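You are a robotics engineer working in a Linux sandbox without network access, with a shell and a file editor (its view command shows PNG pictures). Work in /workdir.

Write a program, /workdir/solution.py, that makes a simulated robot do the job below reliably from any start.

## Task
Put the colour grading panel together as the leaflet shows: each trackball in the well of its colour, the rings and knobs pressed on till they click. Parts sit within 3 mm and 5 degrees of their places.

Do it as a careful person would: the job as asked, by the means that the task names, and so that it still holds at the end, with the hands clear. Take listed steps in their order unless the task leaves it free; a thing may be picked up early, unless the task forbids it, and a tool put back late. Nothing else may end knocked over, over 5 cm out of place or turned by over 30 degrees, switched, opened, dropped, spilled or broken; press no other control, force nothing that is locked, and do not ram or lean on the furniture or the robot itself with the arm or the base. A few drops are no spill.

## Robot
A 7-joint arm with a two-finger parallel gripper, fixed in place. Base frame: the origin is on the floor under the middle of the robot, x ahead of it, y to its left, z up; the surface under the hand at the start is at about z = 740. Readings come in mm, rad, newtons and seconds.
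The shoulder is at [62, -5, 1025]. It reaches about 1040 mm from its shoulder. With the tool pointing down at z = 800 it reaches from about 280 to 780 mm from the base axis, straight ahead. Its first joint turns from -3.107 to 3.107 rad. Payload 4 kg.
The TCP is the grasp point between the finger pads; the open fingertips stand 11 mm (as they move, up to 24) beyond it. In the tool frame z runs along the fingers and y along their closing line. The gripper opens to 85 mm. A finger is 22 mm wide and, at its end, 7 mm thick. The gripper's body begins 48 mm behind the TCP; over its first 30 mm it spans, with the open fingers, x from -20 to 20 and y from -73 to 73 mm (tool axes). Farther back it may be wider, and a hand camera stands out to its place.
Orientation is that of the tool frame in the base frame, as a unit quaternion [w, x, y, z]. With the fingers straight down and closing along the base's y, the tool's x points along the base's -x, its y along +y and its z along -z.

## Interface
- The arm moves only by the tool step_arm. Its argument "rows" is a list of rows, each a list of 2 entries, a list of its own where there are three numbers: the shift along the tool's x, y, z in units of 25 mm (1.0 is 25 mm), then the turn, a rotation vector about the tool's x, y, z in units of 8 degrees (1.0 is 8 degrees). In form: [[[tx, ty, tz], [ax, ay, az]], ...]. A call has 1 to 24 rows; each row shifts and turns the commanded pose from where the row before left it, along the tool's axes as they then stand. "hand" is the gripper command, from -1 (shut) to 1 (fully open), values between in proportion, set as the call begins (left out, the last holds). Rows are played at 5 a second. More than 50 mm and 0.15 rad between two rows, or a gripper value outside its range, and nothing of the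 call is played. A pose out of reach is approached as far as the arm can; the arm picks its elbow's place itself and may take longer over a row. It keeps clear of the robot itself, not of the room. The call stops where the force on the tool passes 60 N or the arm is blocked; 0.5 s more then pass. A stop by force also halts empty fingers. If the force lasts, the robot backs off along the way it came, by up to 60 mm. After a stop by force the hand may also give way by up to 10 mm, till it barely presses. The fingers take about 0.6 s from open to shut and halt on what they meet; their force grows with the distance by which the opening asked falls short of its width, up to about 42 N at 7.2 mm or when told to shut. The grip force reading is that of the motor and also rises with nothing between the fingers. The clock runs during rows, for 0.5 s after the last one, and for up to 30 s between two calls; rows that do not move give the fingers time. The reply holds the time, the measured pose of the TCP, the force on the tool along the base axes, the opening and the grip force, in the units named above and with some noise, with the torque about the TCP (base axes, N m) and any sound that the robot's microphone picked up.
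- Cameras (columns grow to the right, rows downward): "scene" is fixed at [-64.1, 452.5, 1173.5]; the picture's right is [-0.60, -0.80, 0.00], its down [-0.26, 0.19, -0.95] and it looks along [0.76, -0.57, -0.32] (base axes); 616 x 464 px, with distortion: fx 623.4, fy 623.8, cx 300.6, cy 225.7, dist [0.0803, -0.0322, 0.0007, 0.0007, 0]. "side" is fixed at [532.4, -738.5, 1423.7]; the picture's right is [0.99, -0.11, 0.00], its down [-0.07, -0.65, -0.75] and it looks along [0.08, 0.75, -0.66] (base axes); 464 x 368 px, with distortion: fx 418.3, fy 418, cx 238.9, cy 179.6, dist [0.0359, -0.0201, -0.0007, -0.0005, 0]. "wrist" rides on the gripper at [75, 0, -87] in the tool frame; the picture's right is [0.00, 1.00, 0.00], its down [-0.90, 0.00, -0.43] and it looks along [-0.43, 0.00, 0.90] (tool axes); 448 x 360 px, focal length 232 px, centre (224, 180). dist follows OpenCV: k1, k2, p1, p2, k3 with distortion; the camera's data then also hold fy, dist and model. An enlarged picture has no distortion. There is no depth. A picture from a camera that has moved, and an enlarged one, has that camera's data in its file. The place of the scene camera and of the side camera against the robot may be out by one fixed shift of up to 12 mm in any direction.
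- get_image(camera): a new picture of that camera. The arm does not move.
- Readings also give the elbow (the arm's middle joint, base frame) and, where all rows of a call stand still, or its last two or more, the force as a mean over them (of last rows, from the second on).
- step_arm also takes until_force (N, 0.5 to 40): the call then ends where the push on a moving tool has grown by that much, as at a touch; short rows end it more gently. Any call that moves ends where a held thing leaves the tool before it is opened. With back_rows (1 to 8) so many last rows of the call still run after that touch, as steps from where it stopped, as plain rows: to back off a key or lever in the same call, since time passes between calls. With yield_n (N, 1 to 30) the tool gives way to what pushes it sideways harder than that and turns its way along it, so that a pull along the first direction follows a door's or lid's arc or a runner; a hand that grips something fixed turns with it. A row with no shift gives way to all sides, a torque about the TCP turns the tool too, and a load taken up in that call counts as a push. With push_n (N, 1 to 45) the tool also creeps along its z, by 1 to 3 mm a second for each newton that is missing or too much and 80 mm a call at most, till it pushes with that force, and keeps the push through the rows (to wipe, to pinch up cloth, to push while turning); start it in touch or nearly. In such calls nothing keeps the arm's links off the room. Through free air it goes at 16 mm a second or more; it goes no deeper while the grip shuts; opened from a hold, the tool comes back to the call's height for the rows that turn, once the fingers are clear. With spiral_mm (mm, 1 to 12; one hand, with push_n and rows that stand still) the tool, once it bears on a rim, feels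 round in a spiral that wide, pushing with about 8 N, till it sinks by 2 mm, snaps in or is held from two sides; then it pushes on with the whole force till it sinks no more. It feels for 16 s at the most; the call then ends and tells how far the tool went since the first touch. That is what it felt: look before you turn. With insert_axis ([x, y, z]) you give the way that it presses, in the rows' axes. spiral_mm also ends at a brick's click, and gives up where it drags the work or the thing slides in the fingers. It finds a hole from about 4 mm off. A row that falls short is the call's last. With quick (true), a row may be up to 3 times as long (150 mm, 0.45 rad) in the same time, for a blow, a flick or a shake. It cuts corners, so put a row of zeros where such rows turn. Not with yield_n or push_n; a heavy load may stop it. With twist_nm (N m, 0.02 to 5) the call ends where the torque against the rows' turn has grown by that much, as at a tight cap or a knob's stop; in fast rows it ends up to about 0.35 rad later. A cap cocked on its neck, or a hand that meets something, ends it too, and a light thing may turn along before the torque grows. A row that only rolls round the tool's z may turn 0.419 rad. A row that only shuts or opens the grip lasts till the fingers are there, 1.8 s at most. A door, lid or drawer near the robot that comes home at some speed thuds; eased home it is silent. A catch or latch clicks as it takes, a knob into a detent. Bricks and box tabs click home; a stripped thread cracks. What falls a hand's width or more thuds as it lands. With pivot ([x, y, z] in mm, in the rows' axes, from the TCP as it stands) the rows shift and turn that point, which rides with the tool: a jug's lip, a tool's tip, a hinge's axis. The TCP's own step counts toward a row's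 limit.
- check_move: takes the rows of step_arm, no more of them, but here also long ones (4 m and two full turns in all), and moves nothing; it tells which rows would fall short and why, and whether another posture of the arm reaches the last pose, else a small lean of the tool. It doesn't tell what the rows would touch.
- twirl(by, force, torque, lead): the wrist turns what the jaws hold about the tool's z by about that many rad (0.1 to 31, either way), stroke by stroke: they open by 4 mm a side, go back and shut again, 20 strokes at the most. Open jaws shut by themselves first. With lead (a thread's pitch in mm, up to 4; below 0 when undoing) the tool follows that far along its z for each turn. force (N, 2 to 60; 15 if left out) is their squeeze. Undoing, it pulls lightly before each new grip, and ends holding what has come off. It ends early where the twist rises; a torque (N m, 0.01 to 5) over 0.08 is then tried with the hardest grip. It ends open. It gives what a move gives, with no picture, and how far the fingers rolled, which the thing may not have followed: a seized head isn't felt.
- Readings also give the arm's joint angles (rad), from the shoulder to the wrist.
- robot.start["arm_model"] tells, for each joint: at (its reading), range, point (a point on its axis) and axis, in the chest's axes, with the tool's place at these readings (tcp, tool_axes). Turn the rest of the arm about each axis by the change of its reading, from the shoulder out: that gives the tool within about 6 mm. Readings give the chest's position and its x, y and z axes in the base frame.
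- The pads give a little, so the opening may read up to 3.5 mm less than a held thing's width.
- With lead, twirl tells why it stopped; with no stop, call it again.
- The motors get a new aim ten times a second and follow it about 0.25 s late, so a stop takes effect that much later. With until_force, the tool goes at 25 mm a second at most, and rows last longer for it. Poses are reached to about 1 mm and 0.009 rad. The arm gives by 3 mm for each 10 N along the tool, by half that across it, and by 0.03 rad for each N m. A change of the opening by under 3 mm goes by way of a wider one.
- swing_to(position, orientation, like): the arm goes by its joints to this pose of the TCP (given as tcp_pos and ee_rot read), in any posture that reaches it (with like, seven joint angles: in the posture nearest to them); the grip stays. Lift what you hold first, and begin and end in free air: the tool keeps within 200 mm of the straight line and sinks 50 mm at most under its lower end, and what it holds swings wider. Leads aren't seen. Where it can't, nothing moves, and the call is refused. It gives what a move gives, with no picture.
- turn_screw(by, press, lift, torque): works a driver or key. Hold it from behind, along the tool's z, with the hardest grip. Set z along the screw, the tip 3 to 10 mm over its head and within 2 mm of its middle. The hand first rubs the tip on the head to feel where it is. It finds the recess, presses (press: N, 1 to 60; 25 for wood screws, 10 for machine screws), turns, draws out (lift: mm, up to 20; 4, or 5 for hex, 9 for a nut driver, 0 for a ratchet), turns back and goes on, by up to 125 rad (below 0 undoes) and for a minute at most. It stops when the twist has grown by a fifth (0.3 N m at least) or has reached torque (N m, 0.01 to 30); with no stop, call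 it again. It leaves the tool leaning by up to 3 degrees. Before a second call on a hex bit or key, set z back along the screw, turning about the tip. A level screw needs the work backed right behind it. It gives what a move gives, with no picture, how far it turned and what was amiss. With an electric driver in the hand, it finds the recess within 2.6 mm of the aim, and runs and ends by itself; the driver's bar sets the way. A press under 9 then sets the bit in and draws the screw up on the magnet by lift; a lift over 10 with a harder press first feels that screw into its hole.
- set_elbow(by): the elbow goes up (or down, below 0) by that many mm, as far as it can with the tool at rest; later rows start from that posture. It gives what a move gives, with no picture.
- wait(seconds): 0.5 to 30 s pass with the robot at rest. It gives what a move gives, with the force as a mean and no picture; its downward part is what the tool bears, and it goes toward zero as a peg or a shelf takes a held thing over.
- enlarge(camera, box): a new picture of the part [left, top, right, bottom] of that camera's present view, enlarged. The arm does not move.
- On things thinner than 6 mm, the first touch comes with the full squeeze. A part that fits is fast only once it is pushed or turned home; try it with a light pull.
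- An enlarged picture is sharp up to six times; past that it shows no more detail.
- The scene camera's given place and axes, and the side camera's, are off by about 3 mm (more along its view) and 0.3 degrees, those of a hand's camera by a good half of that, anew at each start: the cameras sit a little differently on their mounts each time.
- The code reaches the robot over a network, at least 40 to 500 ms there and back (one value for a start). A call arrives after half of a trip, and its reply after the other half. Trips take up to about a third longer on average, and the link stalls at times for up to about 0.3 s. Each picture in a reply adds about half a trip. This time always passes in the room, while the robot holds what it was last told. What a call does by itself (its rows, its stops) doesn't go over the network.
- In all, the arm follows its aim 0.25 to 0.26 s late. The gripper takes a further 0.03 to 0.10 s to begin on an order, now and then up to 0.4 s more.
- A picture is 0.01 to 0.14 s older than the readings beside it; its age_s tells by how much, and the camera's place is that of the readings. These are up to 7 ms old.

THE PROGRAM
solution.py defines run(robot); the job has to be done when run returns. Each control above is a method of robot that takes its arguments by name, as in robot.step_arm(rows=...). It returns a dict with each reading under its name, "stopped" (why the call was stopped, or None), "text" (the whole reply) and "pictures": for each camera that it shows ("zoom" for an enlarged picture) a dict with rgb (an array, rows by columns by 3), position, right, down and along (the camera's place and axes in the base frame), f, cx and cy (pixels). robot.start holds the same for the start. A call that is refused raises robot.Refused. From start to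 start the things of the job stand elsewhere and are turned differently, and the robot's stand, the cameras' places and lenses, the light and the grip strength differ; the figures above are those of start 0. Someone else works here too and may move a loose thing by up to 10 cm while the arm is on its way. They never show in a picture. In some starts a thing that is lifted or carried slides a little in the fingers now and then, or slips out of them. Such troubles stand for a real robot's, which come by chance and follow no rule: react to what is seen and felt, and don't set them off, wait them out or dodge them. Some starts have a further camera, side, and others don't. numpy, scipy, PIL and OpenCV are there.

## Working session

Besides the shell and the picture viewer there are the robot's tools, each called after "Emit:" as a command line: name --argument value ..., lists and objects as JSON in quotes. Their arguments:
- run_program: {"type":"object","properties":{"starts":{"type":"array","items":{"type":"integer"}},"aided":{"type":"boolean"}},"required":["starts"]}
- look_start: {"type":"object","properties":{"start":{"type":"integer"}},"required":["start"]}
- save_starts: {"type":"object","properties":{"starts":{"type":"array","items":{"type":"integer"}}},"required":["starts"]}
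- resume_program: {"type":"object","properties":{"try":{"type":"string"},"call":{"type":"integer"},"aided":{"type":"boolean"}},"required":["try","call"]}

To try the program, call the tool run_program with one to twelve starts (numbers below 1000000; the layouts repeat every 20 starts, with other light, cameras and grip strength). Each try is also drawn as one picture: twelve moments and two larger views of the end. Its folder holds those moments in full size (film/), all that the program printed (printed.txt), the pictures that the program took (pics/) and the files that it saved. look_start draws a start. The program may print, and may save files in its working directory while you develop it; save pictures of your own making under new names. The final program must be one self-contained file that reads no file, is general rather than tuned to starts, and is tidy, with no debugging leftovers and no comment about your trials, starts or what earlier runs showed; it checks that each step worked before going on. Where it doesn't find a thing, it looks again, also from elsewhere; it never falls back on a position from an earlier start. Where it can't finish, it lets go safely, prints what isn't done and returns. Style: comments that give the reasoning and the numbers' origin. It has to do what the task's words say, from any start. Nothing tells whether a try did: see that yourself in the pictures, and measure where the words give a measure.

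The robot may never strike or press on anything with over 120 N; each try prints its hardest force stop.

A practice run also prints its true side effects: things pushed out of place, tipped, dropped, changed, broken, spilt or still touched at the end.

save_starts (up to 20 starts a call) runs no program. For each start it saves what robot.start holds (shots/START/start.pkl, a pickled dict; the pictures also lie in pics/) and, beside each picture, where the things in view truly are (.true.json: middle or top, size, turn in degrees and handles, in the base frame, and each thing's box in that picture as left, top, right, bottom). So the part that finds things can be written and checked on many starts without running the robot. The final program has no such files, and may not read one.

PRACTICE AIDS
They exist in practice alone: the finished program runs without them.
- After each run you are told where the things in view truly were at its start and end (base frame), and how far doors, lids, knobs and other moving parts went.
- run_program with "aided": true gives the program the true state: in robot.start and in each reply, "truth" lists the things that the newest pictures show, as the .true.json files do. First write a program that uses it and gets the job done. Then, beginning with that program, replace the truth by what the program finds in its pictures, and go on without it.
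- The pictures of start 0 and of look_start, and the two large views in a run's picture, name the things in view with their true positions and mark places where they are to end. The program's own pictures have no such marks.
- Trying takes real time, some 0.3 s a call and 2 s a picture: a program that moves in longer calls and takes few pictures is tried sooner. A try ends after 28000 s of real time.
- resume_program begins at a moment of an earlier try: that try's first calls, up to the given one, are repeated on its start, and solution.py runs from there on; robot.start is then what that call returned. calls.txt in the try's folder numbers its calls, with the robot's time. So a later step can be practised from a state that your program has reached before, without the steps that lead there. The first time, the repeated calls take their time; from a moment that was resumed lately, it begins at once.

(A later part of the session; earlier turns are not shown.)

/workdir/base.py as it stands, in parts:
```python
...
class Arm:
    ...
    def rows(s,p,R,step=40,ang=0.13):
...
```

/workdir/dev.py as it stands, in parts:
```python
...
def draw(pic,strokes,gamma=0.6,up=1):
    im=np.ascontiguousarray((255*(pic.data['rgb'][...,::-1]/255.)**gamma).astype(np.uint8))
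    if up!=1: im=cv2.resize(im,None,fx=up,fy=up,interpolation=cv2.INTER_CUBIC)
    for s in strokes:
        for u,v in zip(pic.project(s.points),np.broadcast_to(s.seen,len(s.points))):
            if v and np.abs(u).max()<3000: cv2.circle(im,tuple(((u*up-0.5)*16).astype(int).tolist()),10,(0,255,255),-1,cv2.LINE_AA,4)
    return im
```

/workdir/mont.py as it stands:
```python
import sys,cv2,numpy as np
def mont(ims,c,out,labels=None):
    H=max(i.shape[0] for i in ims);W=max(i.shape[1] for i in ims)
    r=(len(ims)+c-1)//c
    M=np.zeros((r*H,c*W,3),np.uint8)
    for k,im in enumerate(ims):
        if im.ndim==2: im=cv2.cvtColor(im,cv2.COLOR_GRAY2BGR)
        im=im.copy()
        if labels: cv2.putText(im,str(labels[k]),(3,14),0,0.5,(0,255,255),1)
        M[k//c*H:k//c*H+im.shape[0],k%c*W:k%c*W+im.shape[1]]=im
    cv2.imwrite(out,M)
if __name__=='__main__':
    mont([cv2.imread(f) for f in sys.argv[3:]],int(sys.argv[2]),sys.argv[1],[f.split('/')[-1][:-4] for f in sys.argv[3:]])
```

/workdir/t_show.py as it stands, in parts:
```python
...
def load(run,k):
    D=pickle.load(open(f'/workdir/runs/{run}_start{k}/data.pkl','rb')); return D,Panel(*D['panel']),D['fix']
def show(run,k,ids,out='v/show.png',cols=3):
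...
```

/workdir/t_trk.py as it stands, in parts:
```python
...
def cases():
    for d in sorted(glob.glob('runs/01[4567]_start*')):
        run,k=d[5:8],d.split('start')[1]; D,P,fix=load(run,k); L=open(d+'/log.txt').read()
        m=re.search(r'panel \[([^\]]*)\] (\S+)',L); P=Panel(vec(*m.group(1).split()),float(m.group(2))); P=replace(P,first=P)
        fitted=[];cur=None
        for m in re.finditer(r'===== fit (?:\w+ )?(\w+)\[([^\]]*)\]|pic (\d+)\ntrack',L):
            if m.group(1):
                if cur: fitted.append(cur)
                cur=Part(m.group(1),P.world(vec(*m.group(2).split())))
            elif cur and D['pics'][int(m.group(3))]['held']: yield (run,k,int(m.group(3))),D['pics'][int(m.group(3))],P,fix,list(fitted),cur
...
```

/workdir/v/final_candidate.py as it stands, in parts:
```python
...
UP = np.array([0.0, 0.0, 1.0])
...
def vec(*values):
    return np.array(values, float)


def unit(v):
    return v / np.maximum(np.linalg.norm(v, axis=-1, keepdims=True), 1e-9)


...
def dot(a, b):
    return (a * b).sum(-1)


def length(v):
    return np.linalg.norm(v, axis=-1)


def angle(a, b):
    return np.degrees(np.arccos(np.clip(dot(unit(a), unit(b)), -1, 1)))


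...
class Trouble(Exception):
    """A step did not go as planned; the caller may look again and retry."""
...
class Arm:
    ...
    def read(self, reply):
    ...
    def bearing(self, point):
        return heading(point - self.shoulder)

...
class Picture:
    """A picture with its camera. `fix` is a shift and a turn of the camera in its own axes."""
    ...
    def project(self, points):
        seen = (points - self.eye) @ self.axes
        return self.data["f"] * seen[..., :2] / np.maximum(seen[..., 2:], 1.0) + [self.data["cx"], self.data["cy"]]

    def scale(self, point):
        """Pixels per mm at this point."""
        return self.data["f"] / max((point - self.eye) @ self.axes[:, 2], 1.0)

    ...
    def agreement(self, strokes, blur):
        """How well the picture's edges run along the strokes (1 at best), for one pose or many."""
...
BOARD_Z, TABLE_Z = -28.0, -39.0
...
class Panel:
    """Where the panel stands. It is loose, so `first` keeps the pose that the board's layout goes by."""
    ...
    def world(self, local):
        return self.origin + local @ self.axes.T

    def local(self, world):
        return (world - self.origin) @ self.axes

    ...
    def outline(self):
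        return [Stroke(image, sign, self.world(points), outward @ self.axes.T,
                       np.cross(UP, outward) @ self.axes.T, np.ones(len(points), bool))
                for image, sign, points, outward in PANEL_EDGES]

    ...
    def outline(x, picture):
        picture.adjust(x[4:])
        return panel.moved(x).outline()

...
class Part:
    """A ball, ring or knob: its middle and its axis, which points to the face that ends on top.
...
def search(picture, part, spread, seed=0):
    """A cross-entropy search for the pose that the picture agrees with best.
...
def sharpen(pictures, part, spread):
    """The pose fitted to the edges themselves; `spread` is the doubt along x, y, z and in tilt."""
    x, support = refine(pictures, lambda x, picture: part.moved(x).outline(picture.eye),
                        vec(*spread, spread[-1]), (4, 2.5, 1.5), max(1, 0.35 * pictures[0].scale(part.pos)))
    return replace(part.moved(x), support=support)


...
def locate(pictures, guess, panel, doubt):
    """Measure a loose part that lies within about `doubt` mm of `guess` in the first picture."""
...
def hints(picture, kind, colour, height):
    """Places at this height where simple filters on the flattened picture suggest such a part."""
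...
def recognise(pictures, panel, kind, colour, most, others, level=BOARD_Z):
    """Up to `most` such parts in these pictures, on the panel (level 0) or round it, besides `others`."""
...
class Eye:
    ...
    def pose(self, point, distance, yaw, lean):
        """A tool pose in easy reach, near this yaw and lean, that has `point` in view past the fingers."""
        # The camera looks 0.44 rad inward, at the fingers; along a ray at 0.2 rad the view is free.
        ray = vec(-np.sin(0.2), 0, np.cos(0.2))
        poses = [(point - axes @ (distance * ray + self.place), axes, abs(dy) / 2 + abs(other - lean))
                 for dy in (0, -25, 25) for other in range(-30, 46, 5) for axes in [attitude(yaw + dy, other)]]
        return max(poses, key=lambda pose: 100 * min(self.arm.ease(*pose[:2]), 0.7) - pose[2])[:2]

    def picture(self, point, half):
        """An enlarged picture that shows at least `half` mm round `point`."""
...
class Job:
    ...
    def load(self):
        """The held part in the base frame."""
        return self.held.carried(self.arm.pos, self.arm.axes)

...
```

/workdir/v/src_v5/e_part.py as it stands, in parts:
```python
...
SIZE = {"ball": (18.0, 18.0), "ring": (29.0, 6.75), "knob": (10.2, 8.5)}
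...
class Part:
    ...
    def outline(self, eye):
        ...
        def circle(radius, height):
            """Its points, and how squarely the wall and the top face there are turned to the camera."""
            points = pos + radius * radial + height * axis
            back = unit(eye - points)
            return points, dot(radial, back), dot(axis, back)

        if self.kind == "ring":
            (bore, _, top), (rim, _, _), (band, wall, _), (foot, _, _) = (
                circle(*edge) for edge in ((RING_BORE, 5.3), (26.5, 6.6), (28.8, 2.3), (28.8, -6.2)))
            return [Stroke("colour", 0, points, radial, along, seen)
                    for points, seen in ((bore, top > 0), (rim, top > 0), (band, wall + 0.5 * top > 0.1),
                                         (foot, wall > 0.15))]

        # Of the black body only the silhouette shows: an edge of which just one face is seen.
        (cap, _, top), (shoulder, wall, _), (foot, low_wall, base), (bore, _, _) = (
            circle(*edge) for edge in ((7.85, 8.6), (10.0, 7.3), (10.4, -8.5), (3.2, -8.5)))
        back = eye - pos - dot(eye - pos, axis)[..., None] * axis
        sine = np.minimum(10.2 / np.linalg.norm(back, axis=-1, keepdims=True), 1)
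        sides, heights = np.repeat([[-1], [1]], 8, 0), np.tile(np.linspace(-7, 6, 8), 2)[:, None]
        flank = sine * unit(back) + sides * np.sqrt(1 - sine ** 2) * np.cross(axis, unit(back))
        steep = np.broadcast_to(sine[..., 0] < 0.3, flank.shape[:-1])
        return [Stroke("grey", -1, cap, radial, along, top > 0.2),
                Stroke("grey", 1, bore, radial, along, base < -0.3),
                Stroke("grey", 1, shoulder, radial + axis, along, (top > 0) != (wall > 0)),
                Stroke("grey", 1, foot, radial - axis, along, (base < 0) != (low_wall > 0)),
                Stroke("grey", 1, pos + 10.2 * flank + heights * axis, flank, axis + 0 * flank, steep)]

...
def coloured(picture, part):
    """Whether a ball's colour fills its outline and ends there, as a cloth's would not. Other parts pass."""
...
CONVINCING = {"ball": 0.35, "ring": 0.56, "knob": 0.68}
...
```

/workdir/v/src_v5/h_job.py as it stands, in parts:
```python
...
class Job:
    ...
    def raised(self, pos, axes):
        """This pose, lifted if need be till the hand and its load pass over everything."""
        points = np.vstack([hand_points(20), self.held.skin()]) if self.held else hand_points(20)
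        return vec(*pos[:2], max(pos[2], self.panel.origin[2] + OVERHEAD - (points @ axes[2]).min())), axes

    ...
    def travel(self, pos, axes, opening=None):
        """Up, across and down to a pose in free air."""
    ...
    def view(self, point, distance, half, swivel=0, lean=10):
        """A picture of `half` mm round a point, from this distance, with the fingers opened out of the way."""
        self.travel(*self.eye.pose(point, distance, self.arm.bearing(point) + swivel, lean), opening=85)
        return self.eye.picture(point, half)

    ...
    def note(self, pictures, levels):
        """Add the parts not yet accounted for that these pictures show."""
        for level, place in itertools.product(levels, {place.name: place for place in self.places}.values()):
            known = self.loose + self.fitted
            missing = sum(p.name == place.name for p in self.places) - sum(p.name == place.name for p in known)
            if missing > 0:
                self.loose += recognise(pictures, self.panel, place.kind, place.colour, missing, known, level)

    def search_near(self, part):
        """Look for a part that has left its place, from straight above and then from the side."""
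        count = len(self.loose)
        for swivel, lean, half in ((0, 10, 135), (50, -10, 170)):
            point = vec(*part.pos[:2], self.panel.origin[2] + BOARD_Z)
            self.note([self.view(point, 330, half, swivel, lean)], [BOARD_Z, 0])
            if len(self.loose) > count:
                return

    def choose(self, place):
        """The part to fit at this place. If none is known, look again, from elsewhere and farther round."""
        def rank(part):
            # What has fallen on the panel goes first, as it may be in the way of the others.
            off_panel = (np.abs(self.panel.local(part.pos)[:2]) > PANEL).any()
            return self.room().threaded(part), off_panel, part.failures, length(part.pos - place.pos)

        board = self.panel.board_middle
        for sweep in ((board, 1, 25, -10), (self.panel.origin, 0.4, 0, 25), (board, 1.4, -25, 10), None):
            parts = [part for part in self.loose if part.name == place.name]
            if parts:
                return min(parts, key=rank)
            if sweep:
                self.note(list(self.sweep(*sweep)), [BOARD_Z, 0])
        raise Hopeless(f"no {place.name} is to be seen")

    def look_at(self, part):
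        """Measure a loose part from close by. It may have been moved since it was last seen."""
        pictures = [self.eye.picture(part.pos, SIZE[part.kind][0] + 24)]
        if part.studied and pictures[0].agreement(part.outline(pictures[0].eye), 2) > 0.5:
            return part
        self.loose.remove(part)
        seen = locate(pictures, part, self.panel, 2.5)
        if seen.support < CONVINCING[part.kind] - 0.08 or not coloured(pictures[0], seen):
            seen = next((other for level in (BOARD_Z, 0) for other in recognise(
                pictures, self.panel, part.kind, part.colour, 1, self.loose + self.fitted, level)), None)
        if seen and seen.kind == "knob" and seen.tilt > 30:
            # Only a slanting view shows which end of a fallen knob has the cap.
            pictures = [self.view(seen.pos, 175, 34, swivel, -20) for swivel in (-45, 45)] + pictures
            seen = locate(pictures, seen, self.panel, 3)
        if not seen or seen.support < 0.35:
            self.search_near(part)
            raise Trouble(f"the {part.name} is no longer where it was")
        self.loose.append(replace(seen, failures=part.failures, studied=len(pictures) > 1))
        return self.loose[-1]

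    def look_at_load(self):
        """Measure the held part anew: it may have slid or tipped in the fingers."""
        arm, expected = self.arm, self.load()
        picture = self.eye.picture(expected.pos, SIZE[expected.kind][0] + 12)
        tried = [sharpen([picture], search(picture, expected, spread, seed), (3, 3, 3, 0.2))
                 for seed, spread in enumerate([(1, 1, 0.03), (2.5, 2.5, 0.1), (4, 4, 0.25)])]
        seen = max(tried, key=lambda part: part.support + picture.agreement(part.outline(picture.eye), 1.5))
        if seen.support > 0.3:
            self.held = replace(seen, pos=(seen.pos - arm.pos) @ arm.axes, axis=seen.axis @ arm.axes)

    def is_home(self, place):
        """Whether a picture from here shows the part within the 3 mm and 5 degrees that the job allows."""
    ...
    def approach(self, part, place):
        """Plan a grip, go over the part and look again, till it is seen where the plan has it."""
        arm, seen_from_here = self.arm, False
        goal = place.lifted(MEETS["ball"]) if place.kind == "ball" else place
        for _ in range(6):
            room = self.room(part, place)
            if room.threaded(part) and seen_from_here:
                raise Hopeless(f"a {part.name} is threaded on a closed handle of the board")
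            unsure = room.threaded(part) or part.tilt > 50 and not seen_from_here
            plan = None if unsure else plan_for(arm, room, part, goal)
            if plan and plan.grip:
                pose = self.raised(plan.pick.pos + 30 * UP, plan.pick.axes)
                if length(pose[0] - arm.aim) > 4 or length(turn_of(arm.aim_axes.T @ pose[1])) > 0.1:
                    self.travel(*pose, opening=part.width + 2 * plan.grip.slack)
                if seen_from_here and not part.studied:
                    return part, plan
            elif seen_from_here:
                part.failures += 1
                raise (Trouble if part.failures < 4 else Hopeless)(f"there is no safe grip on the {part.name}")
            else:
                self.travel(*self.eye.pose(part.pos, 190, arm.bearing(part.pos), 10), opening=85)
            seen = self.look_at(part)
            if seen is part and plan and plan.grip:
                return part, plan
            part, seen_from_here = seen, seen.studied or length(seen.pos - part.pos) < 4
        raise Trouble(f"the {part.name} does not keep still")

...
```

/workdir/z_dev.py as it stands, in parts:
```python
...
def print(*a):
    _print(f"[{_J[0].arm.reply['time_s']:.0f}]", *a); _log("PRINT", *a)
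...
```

View /workdir/v/show.png

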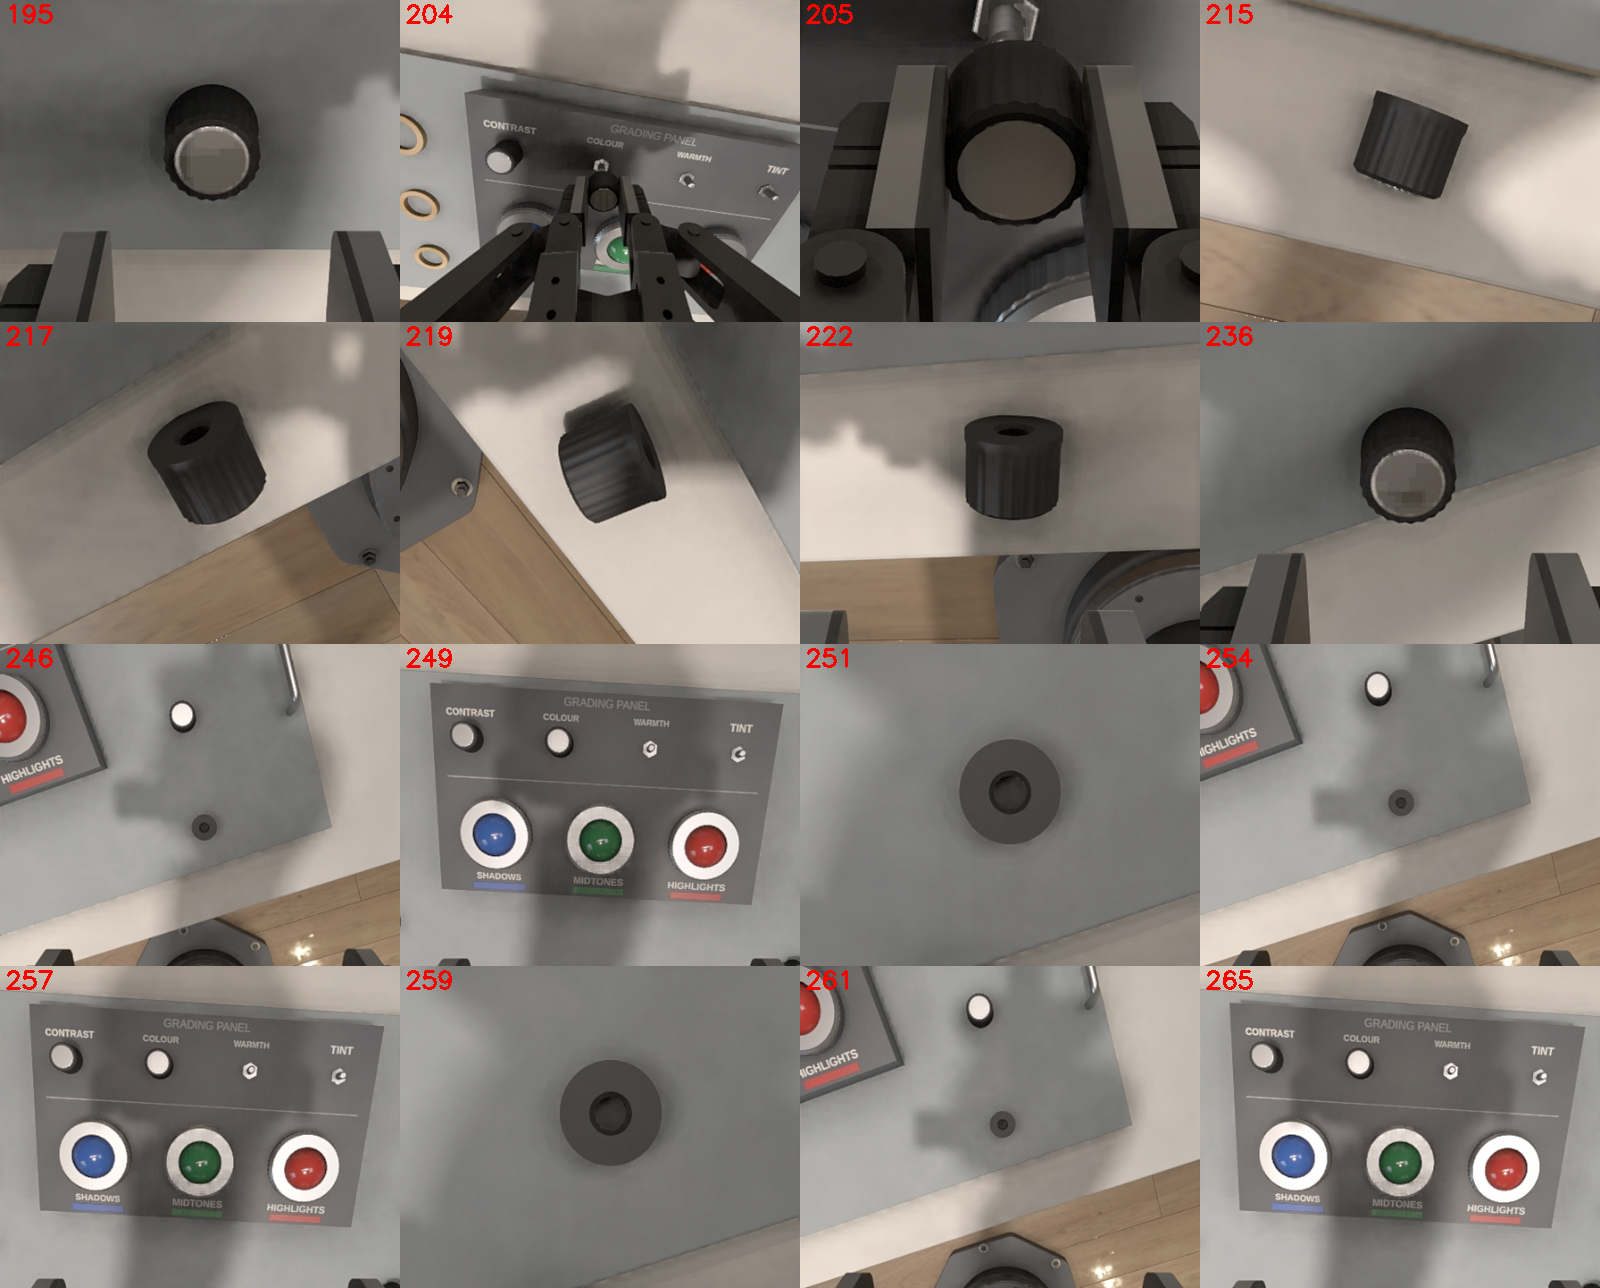

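```bash
cd /workdir && cat > t_up.py <<'E'
from dev import *
import json
def pic(run,n):
    d=json.load(open(f'runs/{run}/pics/{n}_zoom.json')); d={k:np.array(v) if isinstance(v,list) else v for k,v in d.items()}
    d['rgb']=np.ascontiguousarray(cv2.imread(f'runs/{run}/pics/{n}_zoom.png')[...,::-1]); return Picture(d,np.zeros(6))
def S(p): return f"{p.pos} t{p.tilt:.0f} s{p.support:.2f}"
if __name__=='__main__':
    P=Panel(vec(685,30,779),0.0)
    for n in (246,254,261):
        print(n,[S(p) for p in recognise([pic('022_start113',n)],P,'knob','',2,[])])
    for n in (251,259,267):
        p=pic('022_start113',n)
        for ax in (UP,-UP):
            g=Part('knob',vec(536,-165,759.5),ax); r=locate([p],g,P,2.5); print(n,ax,S(r),'agree',p.agreement(r.outline(p.eye),1.5))
        s=sharpen([p],Part('knob',vec(536,-165,759.5),-UP),(3,3,1e-3,1e-5)); print(' sharpen',S(s),p.agreement(s.outline(p.eye),1.5),[(round(float(p.agreement([k],1.5)),2),int(k.seen.sum())) for k in s.outline(p.eye)])
        print(' hints',[S(h) for h in hints(p,'knob','',761)])
        if n==251: cv2.imwrite('v/show.png',np.hstack([draw(p,s.outline(p.eye),0.7,2),draw(p,r.outline(p.eye),0.7,2)]))
E
OMP_NUM_THREADS=1 python t_up.py
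```

```text
246 ['[ 620.38 -176.97  759.5 ] t0 s0.98', '[ 535.44 -166.71  759.5 ] t180 s0.71']
254 ['[ 620.19 -176.83  759.5 ] t0 s0.99', '[ 535.32 -166.58  759.5 ] t180 s0.69']
261 ['[ 619.99 -176.72  759.5 ] t0 s0.99', '[ 535.08 -166.44  759.5 ] t180 s0.71']
251 [0. 0. 1.] [ 535.14 -167.22  763.14] t106 s0.39 agree 0.6270928592590044
251 [-0. -0. -1.] [ 535.14 -167.22  763.14] t106 s0.39 agree 0.6270928592590044
 sharpen [ 535.43 -166.09  759.5 ] t180 s0.28 0.3220192633317649 [(0.0, 0), (0.09, 40), (0.0, 0), (0.55, 40), (0.0, 0)]
 hints ['[ 535.22 -166.65  761.  ] t0 s0.97']
259 [0. 0. 1.] [ 534.98 -166.77  763.15] t106 s0.38 agree 0.6143130942289537
259 [-0. -0. -1.] [ 534.98 -166.77  763.15] t106 s0.38 agree 0.6143130942289537
 sharpen [ 535.34 -166.02  759.5 ] t180 s0.26 0.2916769435928622 [(0.0, 0), (0.09, 40), (0.0, 0), (0.5, 40), (0.0, 0)]
 hints ['[ 535.04 -167.46  761.  ] t0 s0.97']
267 [0. 0. 1.] [ 535.12 -167.01  763.09] t105 s0.39 agree 0.6333003759329802
267 [-0. -0. -1.] [ 535.12 -167.01  763.09] t105 s0.39 agree 0.6333003759329802
 sharpen [ 535.86 -165.95  759.5 ] t180 s0.33 0.360578482434181 [(0.0, 0), (0.33, 40), (0.0, 0), (0.39, 40), (0.0, 0)]
 hints ['[ 535.16 -167.59  761.  ] t0 s0.97']
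```

View /workdir/v/show.png

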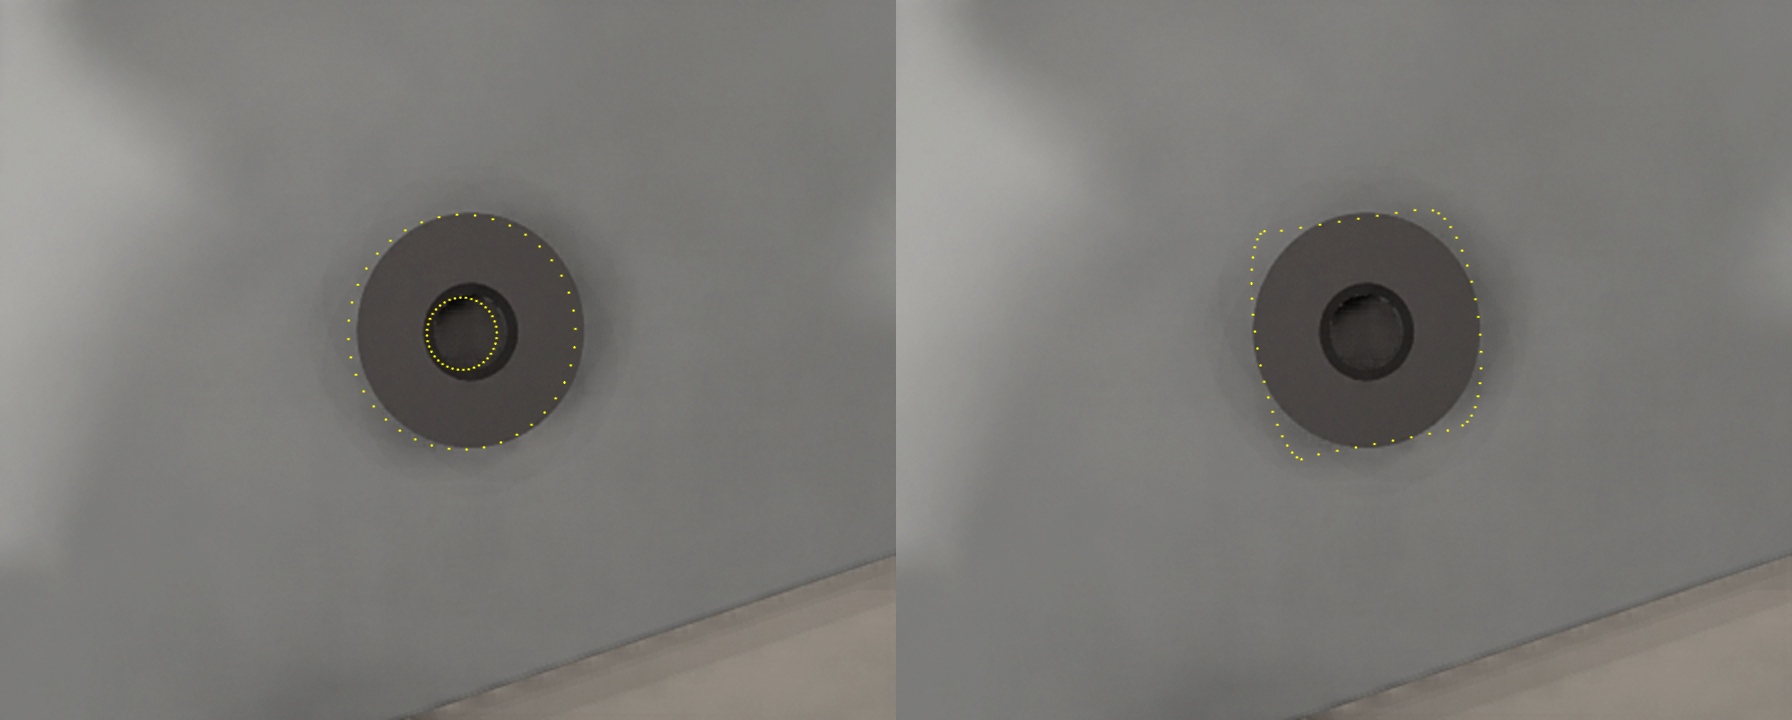

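```bash
cd /workdir && grep -h "^ -> knob" runs/01[3-9]*/log.txt runs/020*/log.txt | grep -o " t[0-9]* " | awk '{t=substr($1,2)+0; b=(t<10)?"up":(t<70)?"10-70":(t<110)?"lying":(t<170)?"110-170":"down"; c[b]++} END{for(k in c)print k,c[k]}'; grep "^ -> knob.* t1[2-8][0-9] " runs/01[3-9]*/log.txt runs/020*/log.txt | cut -c1-100; cat > t_bore.py <<'E'
from t_show import *
import re
out=[];rows=[]
for f in sorted(glob.glob('runs/01[5-9]*/log.txt')+glob.glob('runs/020*/log.txt')):
    L=open(f).read().splitlines(); D=None
    for i,l in enumerate(L):
        m=re.match(r' -> knob\[(.*?)\] t(\d+) h(-?\d+) s',l)
        if not m or int(m.group(2))<60: continue
        j=i-1; ids=[]
        while not L[j].startswith('look_at'):
            q=re.search(r'pic (\d+)',L[j]); ids+=[int(q.group(1))] if q else []; j-=1
        if len(ids)<3: continue
        if D is None: D=pickle.load(open(f.replace('log.txt','data.pkl'),'rb'))
        P=Panel(*D['panel']); t,h=np.radians([int(m.group(2)),int(m.group(3))])
        part=Part('knob',P.world(vec(*map(float,m.group(1).split()))),vec(np.sin(t)*np.cos(h),np.sin(t)*np.sin(h),np.cos(t)))
        rows.append((f,[D['pics'][k]['pic'] for k in ids[::-1]],D['fix'],D['panel'],part.pos,part.axis))
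pickle.dump(rows,open('v/fallen.pkl','wb')); print(len(rows))
ims=[]
for f,pics,fix,P,pos,axis in rows:
    for d in pics:
        p=Picture(d,fix); c=-axis@unit(p.eye-pos)
        if c>0.45:
            u=p.project(pos-8.5*axis); r=12*p.scale(pos)
            m=cv2.getRectSubPix(np.ascontiguousarray(d['rgb'][...,::-1]),(int(2*r),int(2*r)),tuple(map(float,u))); m=cv2.resize((255*(m/255.)**0.5).astype(np.uint8),(180,180),interpolation=cv2.INTER_CUBIC); cv2.putText(m,f'{c:.2f}',(2,14),0,0.5,(0,0,255),1); ims.append((c,m))
ims=[m for _,m in sorted(ims,key=lambda a:-a[0])]; print(len(ims)); ims=ims[:16]+ims[16::max(1,(len(ims)-16)//16)][:16]
while len(ims)%8: ims.append(ims[0]*0)
cv2.imwrite('v/show.png',np.vstack([np.hstack(ims[i:i+8]) for i in range(0,len(ims),8)]))
E
OMP_NUM_THREADS=1 python t_bore.py
```

```text
down 1
lying 79
up 323
runs/013_start4/log.txt: -> knob[-208.8 -222.   -30.5] t180 h-152 s0.65
32
13
```

View /workdir/v/show.png

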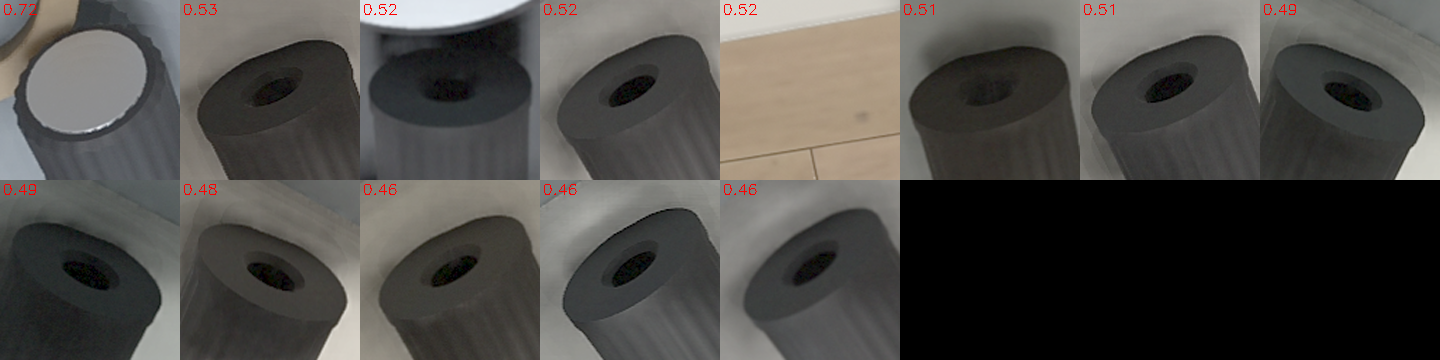

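```bash
cd /workdir && python - <<'E'
p='src/e_part.py'; s=open(p).read()
old=s[s.index("        # Of the black body only the silhouette shows"):s.index("        back = eye - pos - dot(eye - pos, axis)")]
new='''        # Of the black body only the silhouette shows: an edge of which just one face is seen.
        # The bore shows as a black hole, but where light falls into it, by its chamfered mouth.
        hole = np.where(axis[..., 2:] < -0.7, 4.3, 3.2)
        (cap, _, top), (shoulder, wall, _), (foot, low_wall, base), (bore, _, _) = (
            circle(*edge) for edge in ((7.85, 8.6), (10.0, 7.3), (10.4, -8.5), (hole, -8.5)))
'''
s=s.replace(old,new); open(p,'w').write(s)

p='src/h_job.py'; s=open(p).read()
old=s[s.index("    def look_at(self, part):"):s.index("    def look_at_load(self):")]
new='''    def look_at(self, part):
        """Measure a loose part from close by. It may have been moved since it was last seen."""
        half = SIZE[part.kind][0] + 24
        pictures = [self.eye.picture(part.pos, half)]
        if part.studied and pictures[0].agreement(part.outline(pictures[0].eye), 2) > 0.5:
            return part
        self.loose.remove(part)

        def plausible(seen):
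            # Less support will do where the part is expected than where it is searched for.
            return seen if seen.support > CONVINCING[part.kind] - 0.08 and coloured(pictures[0], seen) else None

        seen = plausible(locate(pictures, part, self.panel, 2.5)) or next((
            other for level in (BOARD_Z, 0)
            for other in recognise(pictures, self.panel, part.kind, part.colour, 1, self.loose + self.fitted, level)
        ), None)
        if not seen or seen.kind == "knob" and seen.tilt > 30:
            # Slanting views get round glare, and only they show which end of a fallen knob has the cap.
            guess = seen or part
            pictures = [self.view(guess.pos, 175, half, swivel, -20) for swivel in (-45, 45)] + pictures * bool(seen)
            again = locate(pictures, guess, self.panel, 3)
            seen = again if seen and again.support > 0.35 else plausible(again)
        if not seen:
            part.failures += 1
            self.search_near(part)
            raise Trouble(f"the {part.name} is no longer where it was")
        # The arm has moved for the slanting views, so they call for a last glance before the grip, but only once.
        self.loose.append(replace(seen, failures=part.failures, studied=len(pictures) > 1 and not part.studied))
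        return self.loose[-1]

'''
s=s.replace(old,new)
old=s[s.index("    def search_near(self, part):"):s.index("    def choose(self, place):")]
new='''    def search_near(self, part):
        """Look for a part that has left its place, from straight above and then from the side."""
        count = len(self.loose)
        for swivel, lean, half in ((0, 10, 135), (50, -10, 170)):
            point = vec(*part.pos[:2], self.panel.origin[2] + BOARD_Z)
            self.note([self.view(point, 330, half, swivel, lean)], [BOARD_Z, 0])
            for found in self.loose[count:]:
                if found.name == part.name:
                    # It keeps its record, so that a troublesome part does not hold up the others.
                    found.failures = part.failures
                    return

'''
s=s.replace(old,new)
s=s.replace('''        self.travel(*self.eye.pose(point, distance, self.arm.bearing(point) + swivel, lean), opening=85)
''','''        self.travel(*self.raised(*self.eye.pose(point, distance, self.arm.bearing(point) + swivel, lean)), opening=85)
''')
s=s.replace('''                self.travel(*self.eye.pose(part.pos, 190, arm.bearing(part.pos), 10), opening=85)
''','''                self.travel(*self.raised(*self.eye.pose(part.pos, 190, arm.bearing(part.pos), 10)), opening=85)
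''')
open(p,'w').write(s)
E
awk 'length>120' src/*.py; OMP_NUM_THREADS=1 python t_up.py | grep -v "hints"; cat > t_fallen.py <<'E'
from dev import *
rows=pickle.load(open('v/fallen.pkl','rb')); ims=[]
for f,pics,fix,P,pos,axis in rows:
    ps=[Picture(d,fix) for d in pics]; ps=ps[1:]+ps[:1]
    r=locate(ps,Part('knob',pos,axis),Panel(*P),3)
    odd=angle(r.axis,axis)>15 or r.support<0.6 or max(-r.axis@unit(p.eye-r.pos) for p in ps)>0.65
    if odd:
        print(f[5:-8],Panel(*P).local(pos),f'moved {length(r.pos-pos):.1f} turned {angle(r.axis,axis):.0f} t{r.tilt:.0f} s{r.support:.2f}')
        ims.append(np.hstack([cv2.resize(draw(p,r.outline(p.eye),0.6,2),(373,300),interpolation=cv2.INTER_AREA) for p in ps]))
if ims: cv2.imwrite('v/show.png',np.vstack(ims[:5]))
E
OMP_NUM_THREADS=1 python t_fallen.py
```

```text
246 ['[ 535.43 -166.69  759.5 ] t180 s0.99', '[ 620.38 -176.97  759.5 ] t0 s0.98']
254 ['[ 620.19 -176.83  759.5 ] t0 s0.99', '[ 535.31 -166.57  759.5 ] t180 s0.99']
261 ['[ 535.08 -166.45  759.5 ] t180 s0.99', '[ 619.99 -176.72  759.5 ] t0 s0.99']
251 [0. 0. 1.] [ 535.32 -166.9   759.5 ] t180 s0.99 agree 0.9786943146889922
251 [-0. -0. -1.] [ 535.32 -166.9   759.5 ] t180 s0.99 agree 0.9786945194984128
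 sharpen [ 535.32 -166.9   759.5 ] t180 s1.00 0.9785212875236926 [(0.0, 0), (0.99, 40), (0.0, 0), (0.97, 40), (0.0, 0)]
259 [0. 0. 1.] [ 535.19 -166.85  759.5 ] t180 s0.99 agree 0.9788276636640347
259 [-0. -0. -1.] [ 535.19 -166.85  759.5 ] t180 s0.99 agree 0.9788276636640347
 sharpen [ 535.19 -166.85  759.5 ] t180 s1.00 0.9786122269181983 [(0.0, 0), (0.99, 40), (0.0, 0), (0.97, 40), (0.0, 0)]
267 [0. 0. 1.] [ 535.4 -167.   759.5] t180 s0.99 agree 0.978542497800564
267 [-0. -0. -1.] [ 535.4 -167.   759.5] t180 s0.99 agree 0.9785431772613646
 sharpen [ 535.4 -167.   759.5] t180 s1.00 0.9786621444660073 [(0.0, 0), (0.99, 40), (0.0, 0), (0.97, 40), (0.0, 0)]
015_start22 [-27.1 -44.6  10.2] moved 0.3 turned 0 t90 s0.56
016_start25 [-109.7  179.6  -15.8] moved 0.2 turned 2 t108 s0.48
016_start25 [-109.5  181.4  -16. ] moved 0.2 turned 1 t76 s0.51
016_start30 [-246.2 -289.3  -28.8] moved 11.5 turned 0 t90 s0.10
016_start30 [-242.6 -270.8  -28.8] moved 18.0 turned 90 t0 s0.13
```

```bash
cd /workdir && ls && wc -l src/*.py && cat build.py && cat z_dev.py
```

```text
base.py
build.py
cal.pkl
collect.py
dev.py
e1.py
e2.py
e3.py
e4.py
e5.py
e6.py
e7.py
lay.py
mont.py
pics
rep.py
runs
shots
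solution.py
src
start0
t_bore.py
t_cal.py
t_close.py
t_col.py
t_dbg.py
t_dbg2.py
t_fallen.py
t_find.py
t_fing.py
t_geom.py
t_hint.py
t_k.py
t_moves.py
t_plan.py
t_prof.py
t_rest.py
t_shift.py
t_show.py
t_snap.py
t_spir.py
t_trk.py
t_trk2.py
t_up.py
v
vis.py
z_dev.py
  116 src/a_geom.py
  133 src/b_arm.py
  161 src/c_pic.py
  123 src/d_panel.py
  308 src/e_part.py
  213 src/f_plan.py
   48 src/g_eye.py
  473 src/h_job.py
 1575 total
import glob,sys
s=''.join(open(f).read() for f in sorted(glob.glob('/workdir/src/*.py')))
if 'dev' in sys.argv: s+=open('/workdir/z_dev.py').read()
if 'faults' in sys.argv: s=s.replace('FAULTS = False','FAULTS = 0.6')
if 'nopush' in sys.argv: s=s.replace('NOPUSH = False','NOPUSH = True')
open('/workdir/solution.py','w').write(s); compile(s,'solution.py','exec'); print(len(s.splitlines()),'lines')


# ---------------------------------------------------------------- practice logging
import pickle as _pk, time as _t, traceback as _tb
_LOG = open("log.txt", "w")
_PICS = []
_J = [None]
np.set_printoptions(precision=1, suppress=True, linewidth=200)
_print = print
def _log(*a):
    _print(*a, file=_LOG, flush=True)
def print(*a):
    _print(f"[{_J[0].arm.reply['time_s']:.0f}]", *a); _log("PRINT", *a)
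FAULTS = False
def _P(p):
    j = _J[0]
    if p is None: return "None"
    return f"{p.name}{j.panel.local(p.pos)} t{p.tilt:.0f} h{heading(p.axis):.0f} s{p.support:.2f}"
class _Proxy:
    def __init__(s, r): s._r = r; s.start = r.start; s.Refused = r.Refused; s.n = 0; s.dropped = []; globals()['_RNG'] = np.random.default_rng(int(r.start['pictures']['wrist']['rgb'].sum()))
    def __getattr__(s, name):
        def call(**k):
            j = _J[0]
            if FAULTS and name == "step_arm" and j.held and len(k["rows"]) > 8 and set(k) == {"rows"} and _RNG.random() < FAULTS * 0.4 ** (j.held.failures - 1) and s.dropped.count(len(j.fitted)) < 1:
                n = int(_RNG.integers(1, len(k["rows"]) - 1)); s.dropped.append(len(j.fitted))
                o = s._r.step_arm(rows=k["rows"][:n]); _log(f"FAULT {j.held.name} at {j.panel.local(vec(*o['tcp_pos']))}")
                s._r.step_arm(rows=k["rows"][n:n + 2], hand=float((j.arm.opening + 14) / 42.5 - 1))
                o = s._r.step_arm(rows=[STILL] * 2, hand=-1.0); o["stopped"] = "the held thing left the tool"; s.n += 3
            else:
                o = getattr(s._r, name)(**k); s.n += 1
            if name == "enlarge":
                _PICS.append(dict(pic={**o["pictures"]["zoom"], "position": o["pictures"]["zoom"]["position"] - j.eye.offset}, truth=o.get("truth"), pos=j.arm.pos, axes=j.arm.axes, opening=j.arm.opening, held=j.held.__dict__.copy() if j.held else None, call=s.n))
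                _log(f"  #{s.n} pic {len(_PICS)-1}")
            else:
                p = vec(*o["tcp_pos"]); p = j.panel.local(p) if j and j.panel else p
                R = Rotation.from_quat(np.roll(o["ee_rot"], -1)).as_matrix()
                opts = {a: (round(b, 2) if isinstance(b, float) else b) for a, b in k.items() if a not in ("rows", "position", "orientation", "like", "insert_axis")}
                extra = o["text"].replace("\n", " ")[:260] if ("spiral_mm" in k or "out of reach" in o["text"]) else (o["stopped"] or "")
                _log(f"  #{s.n} t{o['time_s']:.0f} {name[:5]} {len(k.get('rows', []))} {opts or ''} {p} y{heading(np.cross(UP, R[:, 1])):.0f} l{angle(R[:, 2], -UP):.0f} F{vec(*o['force'])} w{o['gripper_width']} {o.get('heard') or ''} {extra}")
            return o
        return call
def _wrap(cls, name, show):
    f = getattr(cls, name)
    def g(self, *a, **k):
        before = show(self, a, None, True)
        if before: _log(before)
        r = f(self, *a, **k)
        after = show(self, a, r, False)
        if after: _log(after)
        return r
    setattr(cls, name, g)
def _H(h): return f"held{h.pos} lean{np.degrees(np.arctan2(h.axis[0], -h.axis[2])):.1f} roll{np.degrees(np.arcsin(h.axis[1])):.1f} s{h.support:.2f}"
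_wrap(Job, "look_at", lambda s, a, r, b: f"look_at {_P(a[0])}" if b else f" -> {_P(r)}")
_wrap(Job, "look_at_load", lambda s, a, r, b: ("load " if b else " -> ") + _H(s.held))
_wrap(Job, "note", lambda s, a, r, b: None if b else "loose " + "; ".join(_P(p) for p in s.loose))
_wrap(Job, "fit", lambda s, a, r, b: f"===== fit {_P(a[0])}" if b else None)
_wrap(Job, "is_home", lambda s, a, r, b: None if b else f"is_home {r}")
_wrap(Job, "survey", lambda s, a, r, b: None if b else f"panel {s.panel.origin} {s.panel.yaw:.2f} offset {s.eye.offset} fix {s.eye.fix[:3]} {np.degrees(s.eye.fix[3:])}")
for _n in ("set_down", "drop_in", "press_on", "press_top", "recover", "let_go", "search_near"):
    _wrap(Job, _n, lambda s, a, r, b, n=_n: n if b else None)
NOPUSH = False
if NOPUSH:
    def _seat(self, place, push):
        arm, meets = self.arm, MEETS[place.kind]
        self.bring_to_seat(place, 26)
        arm.caught, axes = False, tilt_to(self.load().axis).T @ arm.aim_axes
        arm.follow((place.pos + (meets + 11) * UP - axes @ self.held.pos, axes, 5), until_force=6)
        arm.lower(place.pos, self.held.pos, (meets + 6, meets + 2, 5.5), 3)
        arm.reply["force"] = [0, 0, 4]; arm.popped = True
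        return True
    _real_seat = Job.seat; _done = []
    def _either(self, place, push):
        if place in _done: return _real_seat(self, place, push)
        _done.append(place); return _seat(self, place, push)
    Job.seat = _either
_plan_for = plan_for
def plan_for(arm, room, part, place):
    t = _t.time(); p = _plan_for(arm, room, part, place)
    _log(f"plan {p.cost:.1f}", *((_H(p.grip.held), "slack", p.grip.slack, "slide", p.slide, "pick", _J[0].panel.local(p.pick.pos), "goal", _P(p.goal)) if p.grip else ()), f"{_t.time()-t:.1f}s")
    return p
_spot = spot_panel
def spot_panel(p):
    r = _spot(p); _log("spot", r); return r
_track = track
def track(panel, picture, doubt):
    r = _track(panel, picture, doubt); _log(f"track {r[0].origin - panel.origin} {r[0].yaw - panel.yaw:.2f} s{r[1]:.2f}"); return r
_wrap(Job, "detour", lambda s, a, r, b: f"detour {s.panel.local(r[0][0])}" if r else None)
_init = Job.__init__
def _new(self, robot):
    _J[0] = self; self.panel = self.held = None; _init(self, robot)
Job.__init__ = _new
_run = run
def run(robot):
    try:
        _run(_Proxy(robot))
    except Exception:
        _log(_tb.format_exc()); _print(_tb.format_exc()[-600:])
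    finally:
        j = _J[0]
        _pk.dump(dict(pics=_PICS, panel=j.panel and (j.panel.origin, j.panel.yaw), fix=j.eye.fix), open("data.pkl", "wb"))
```

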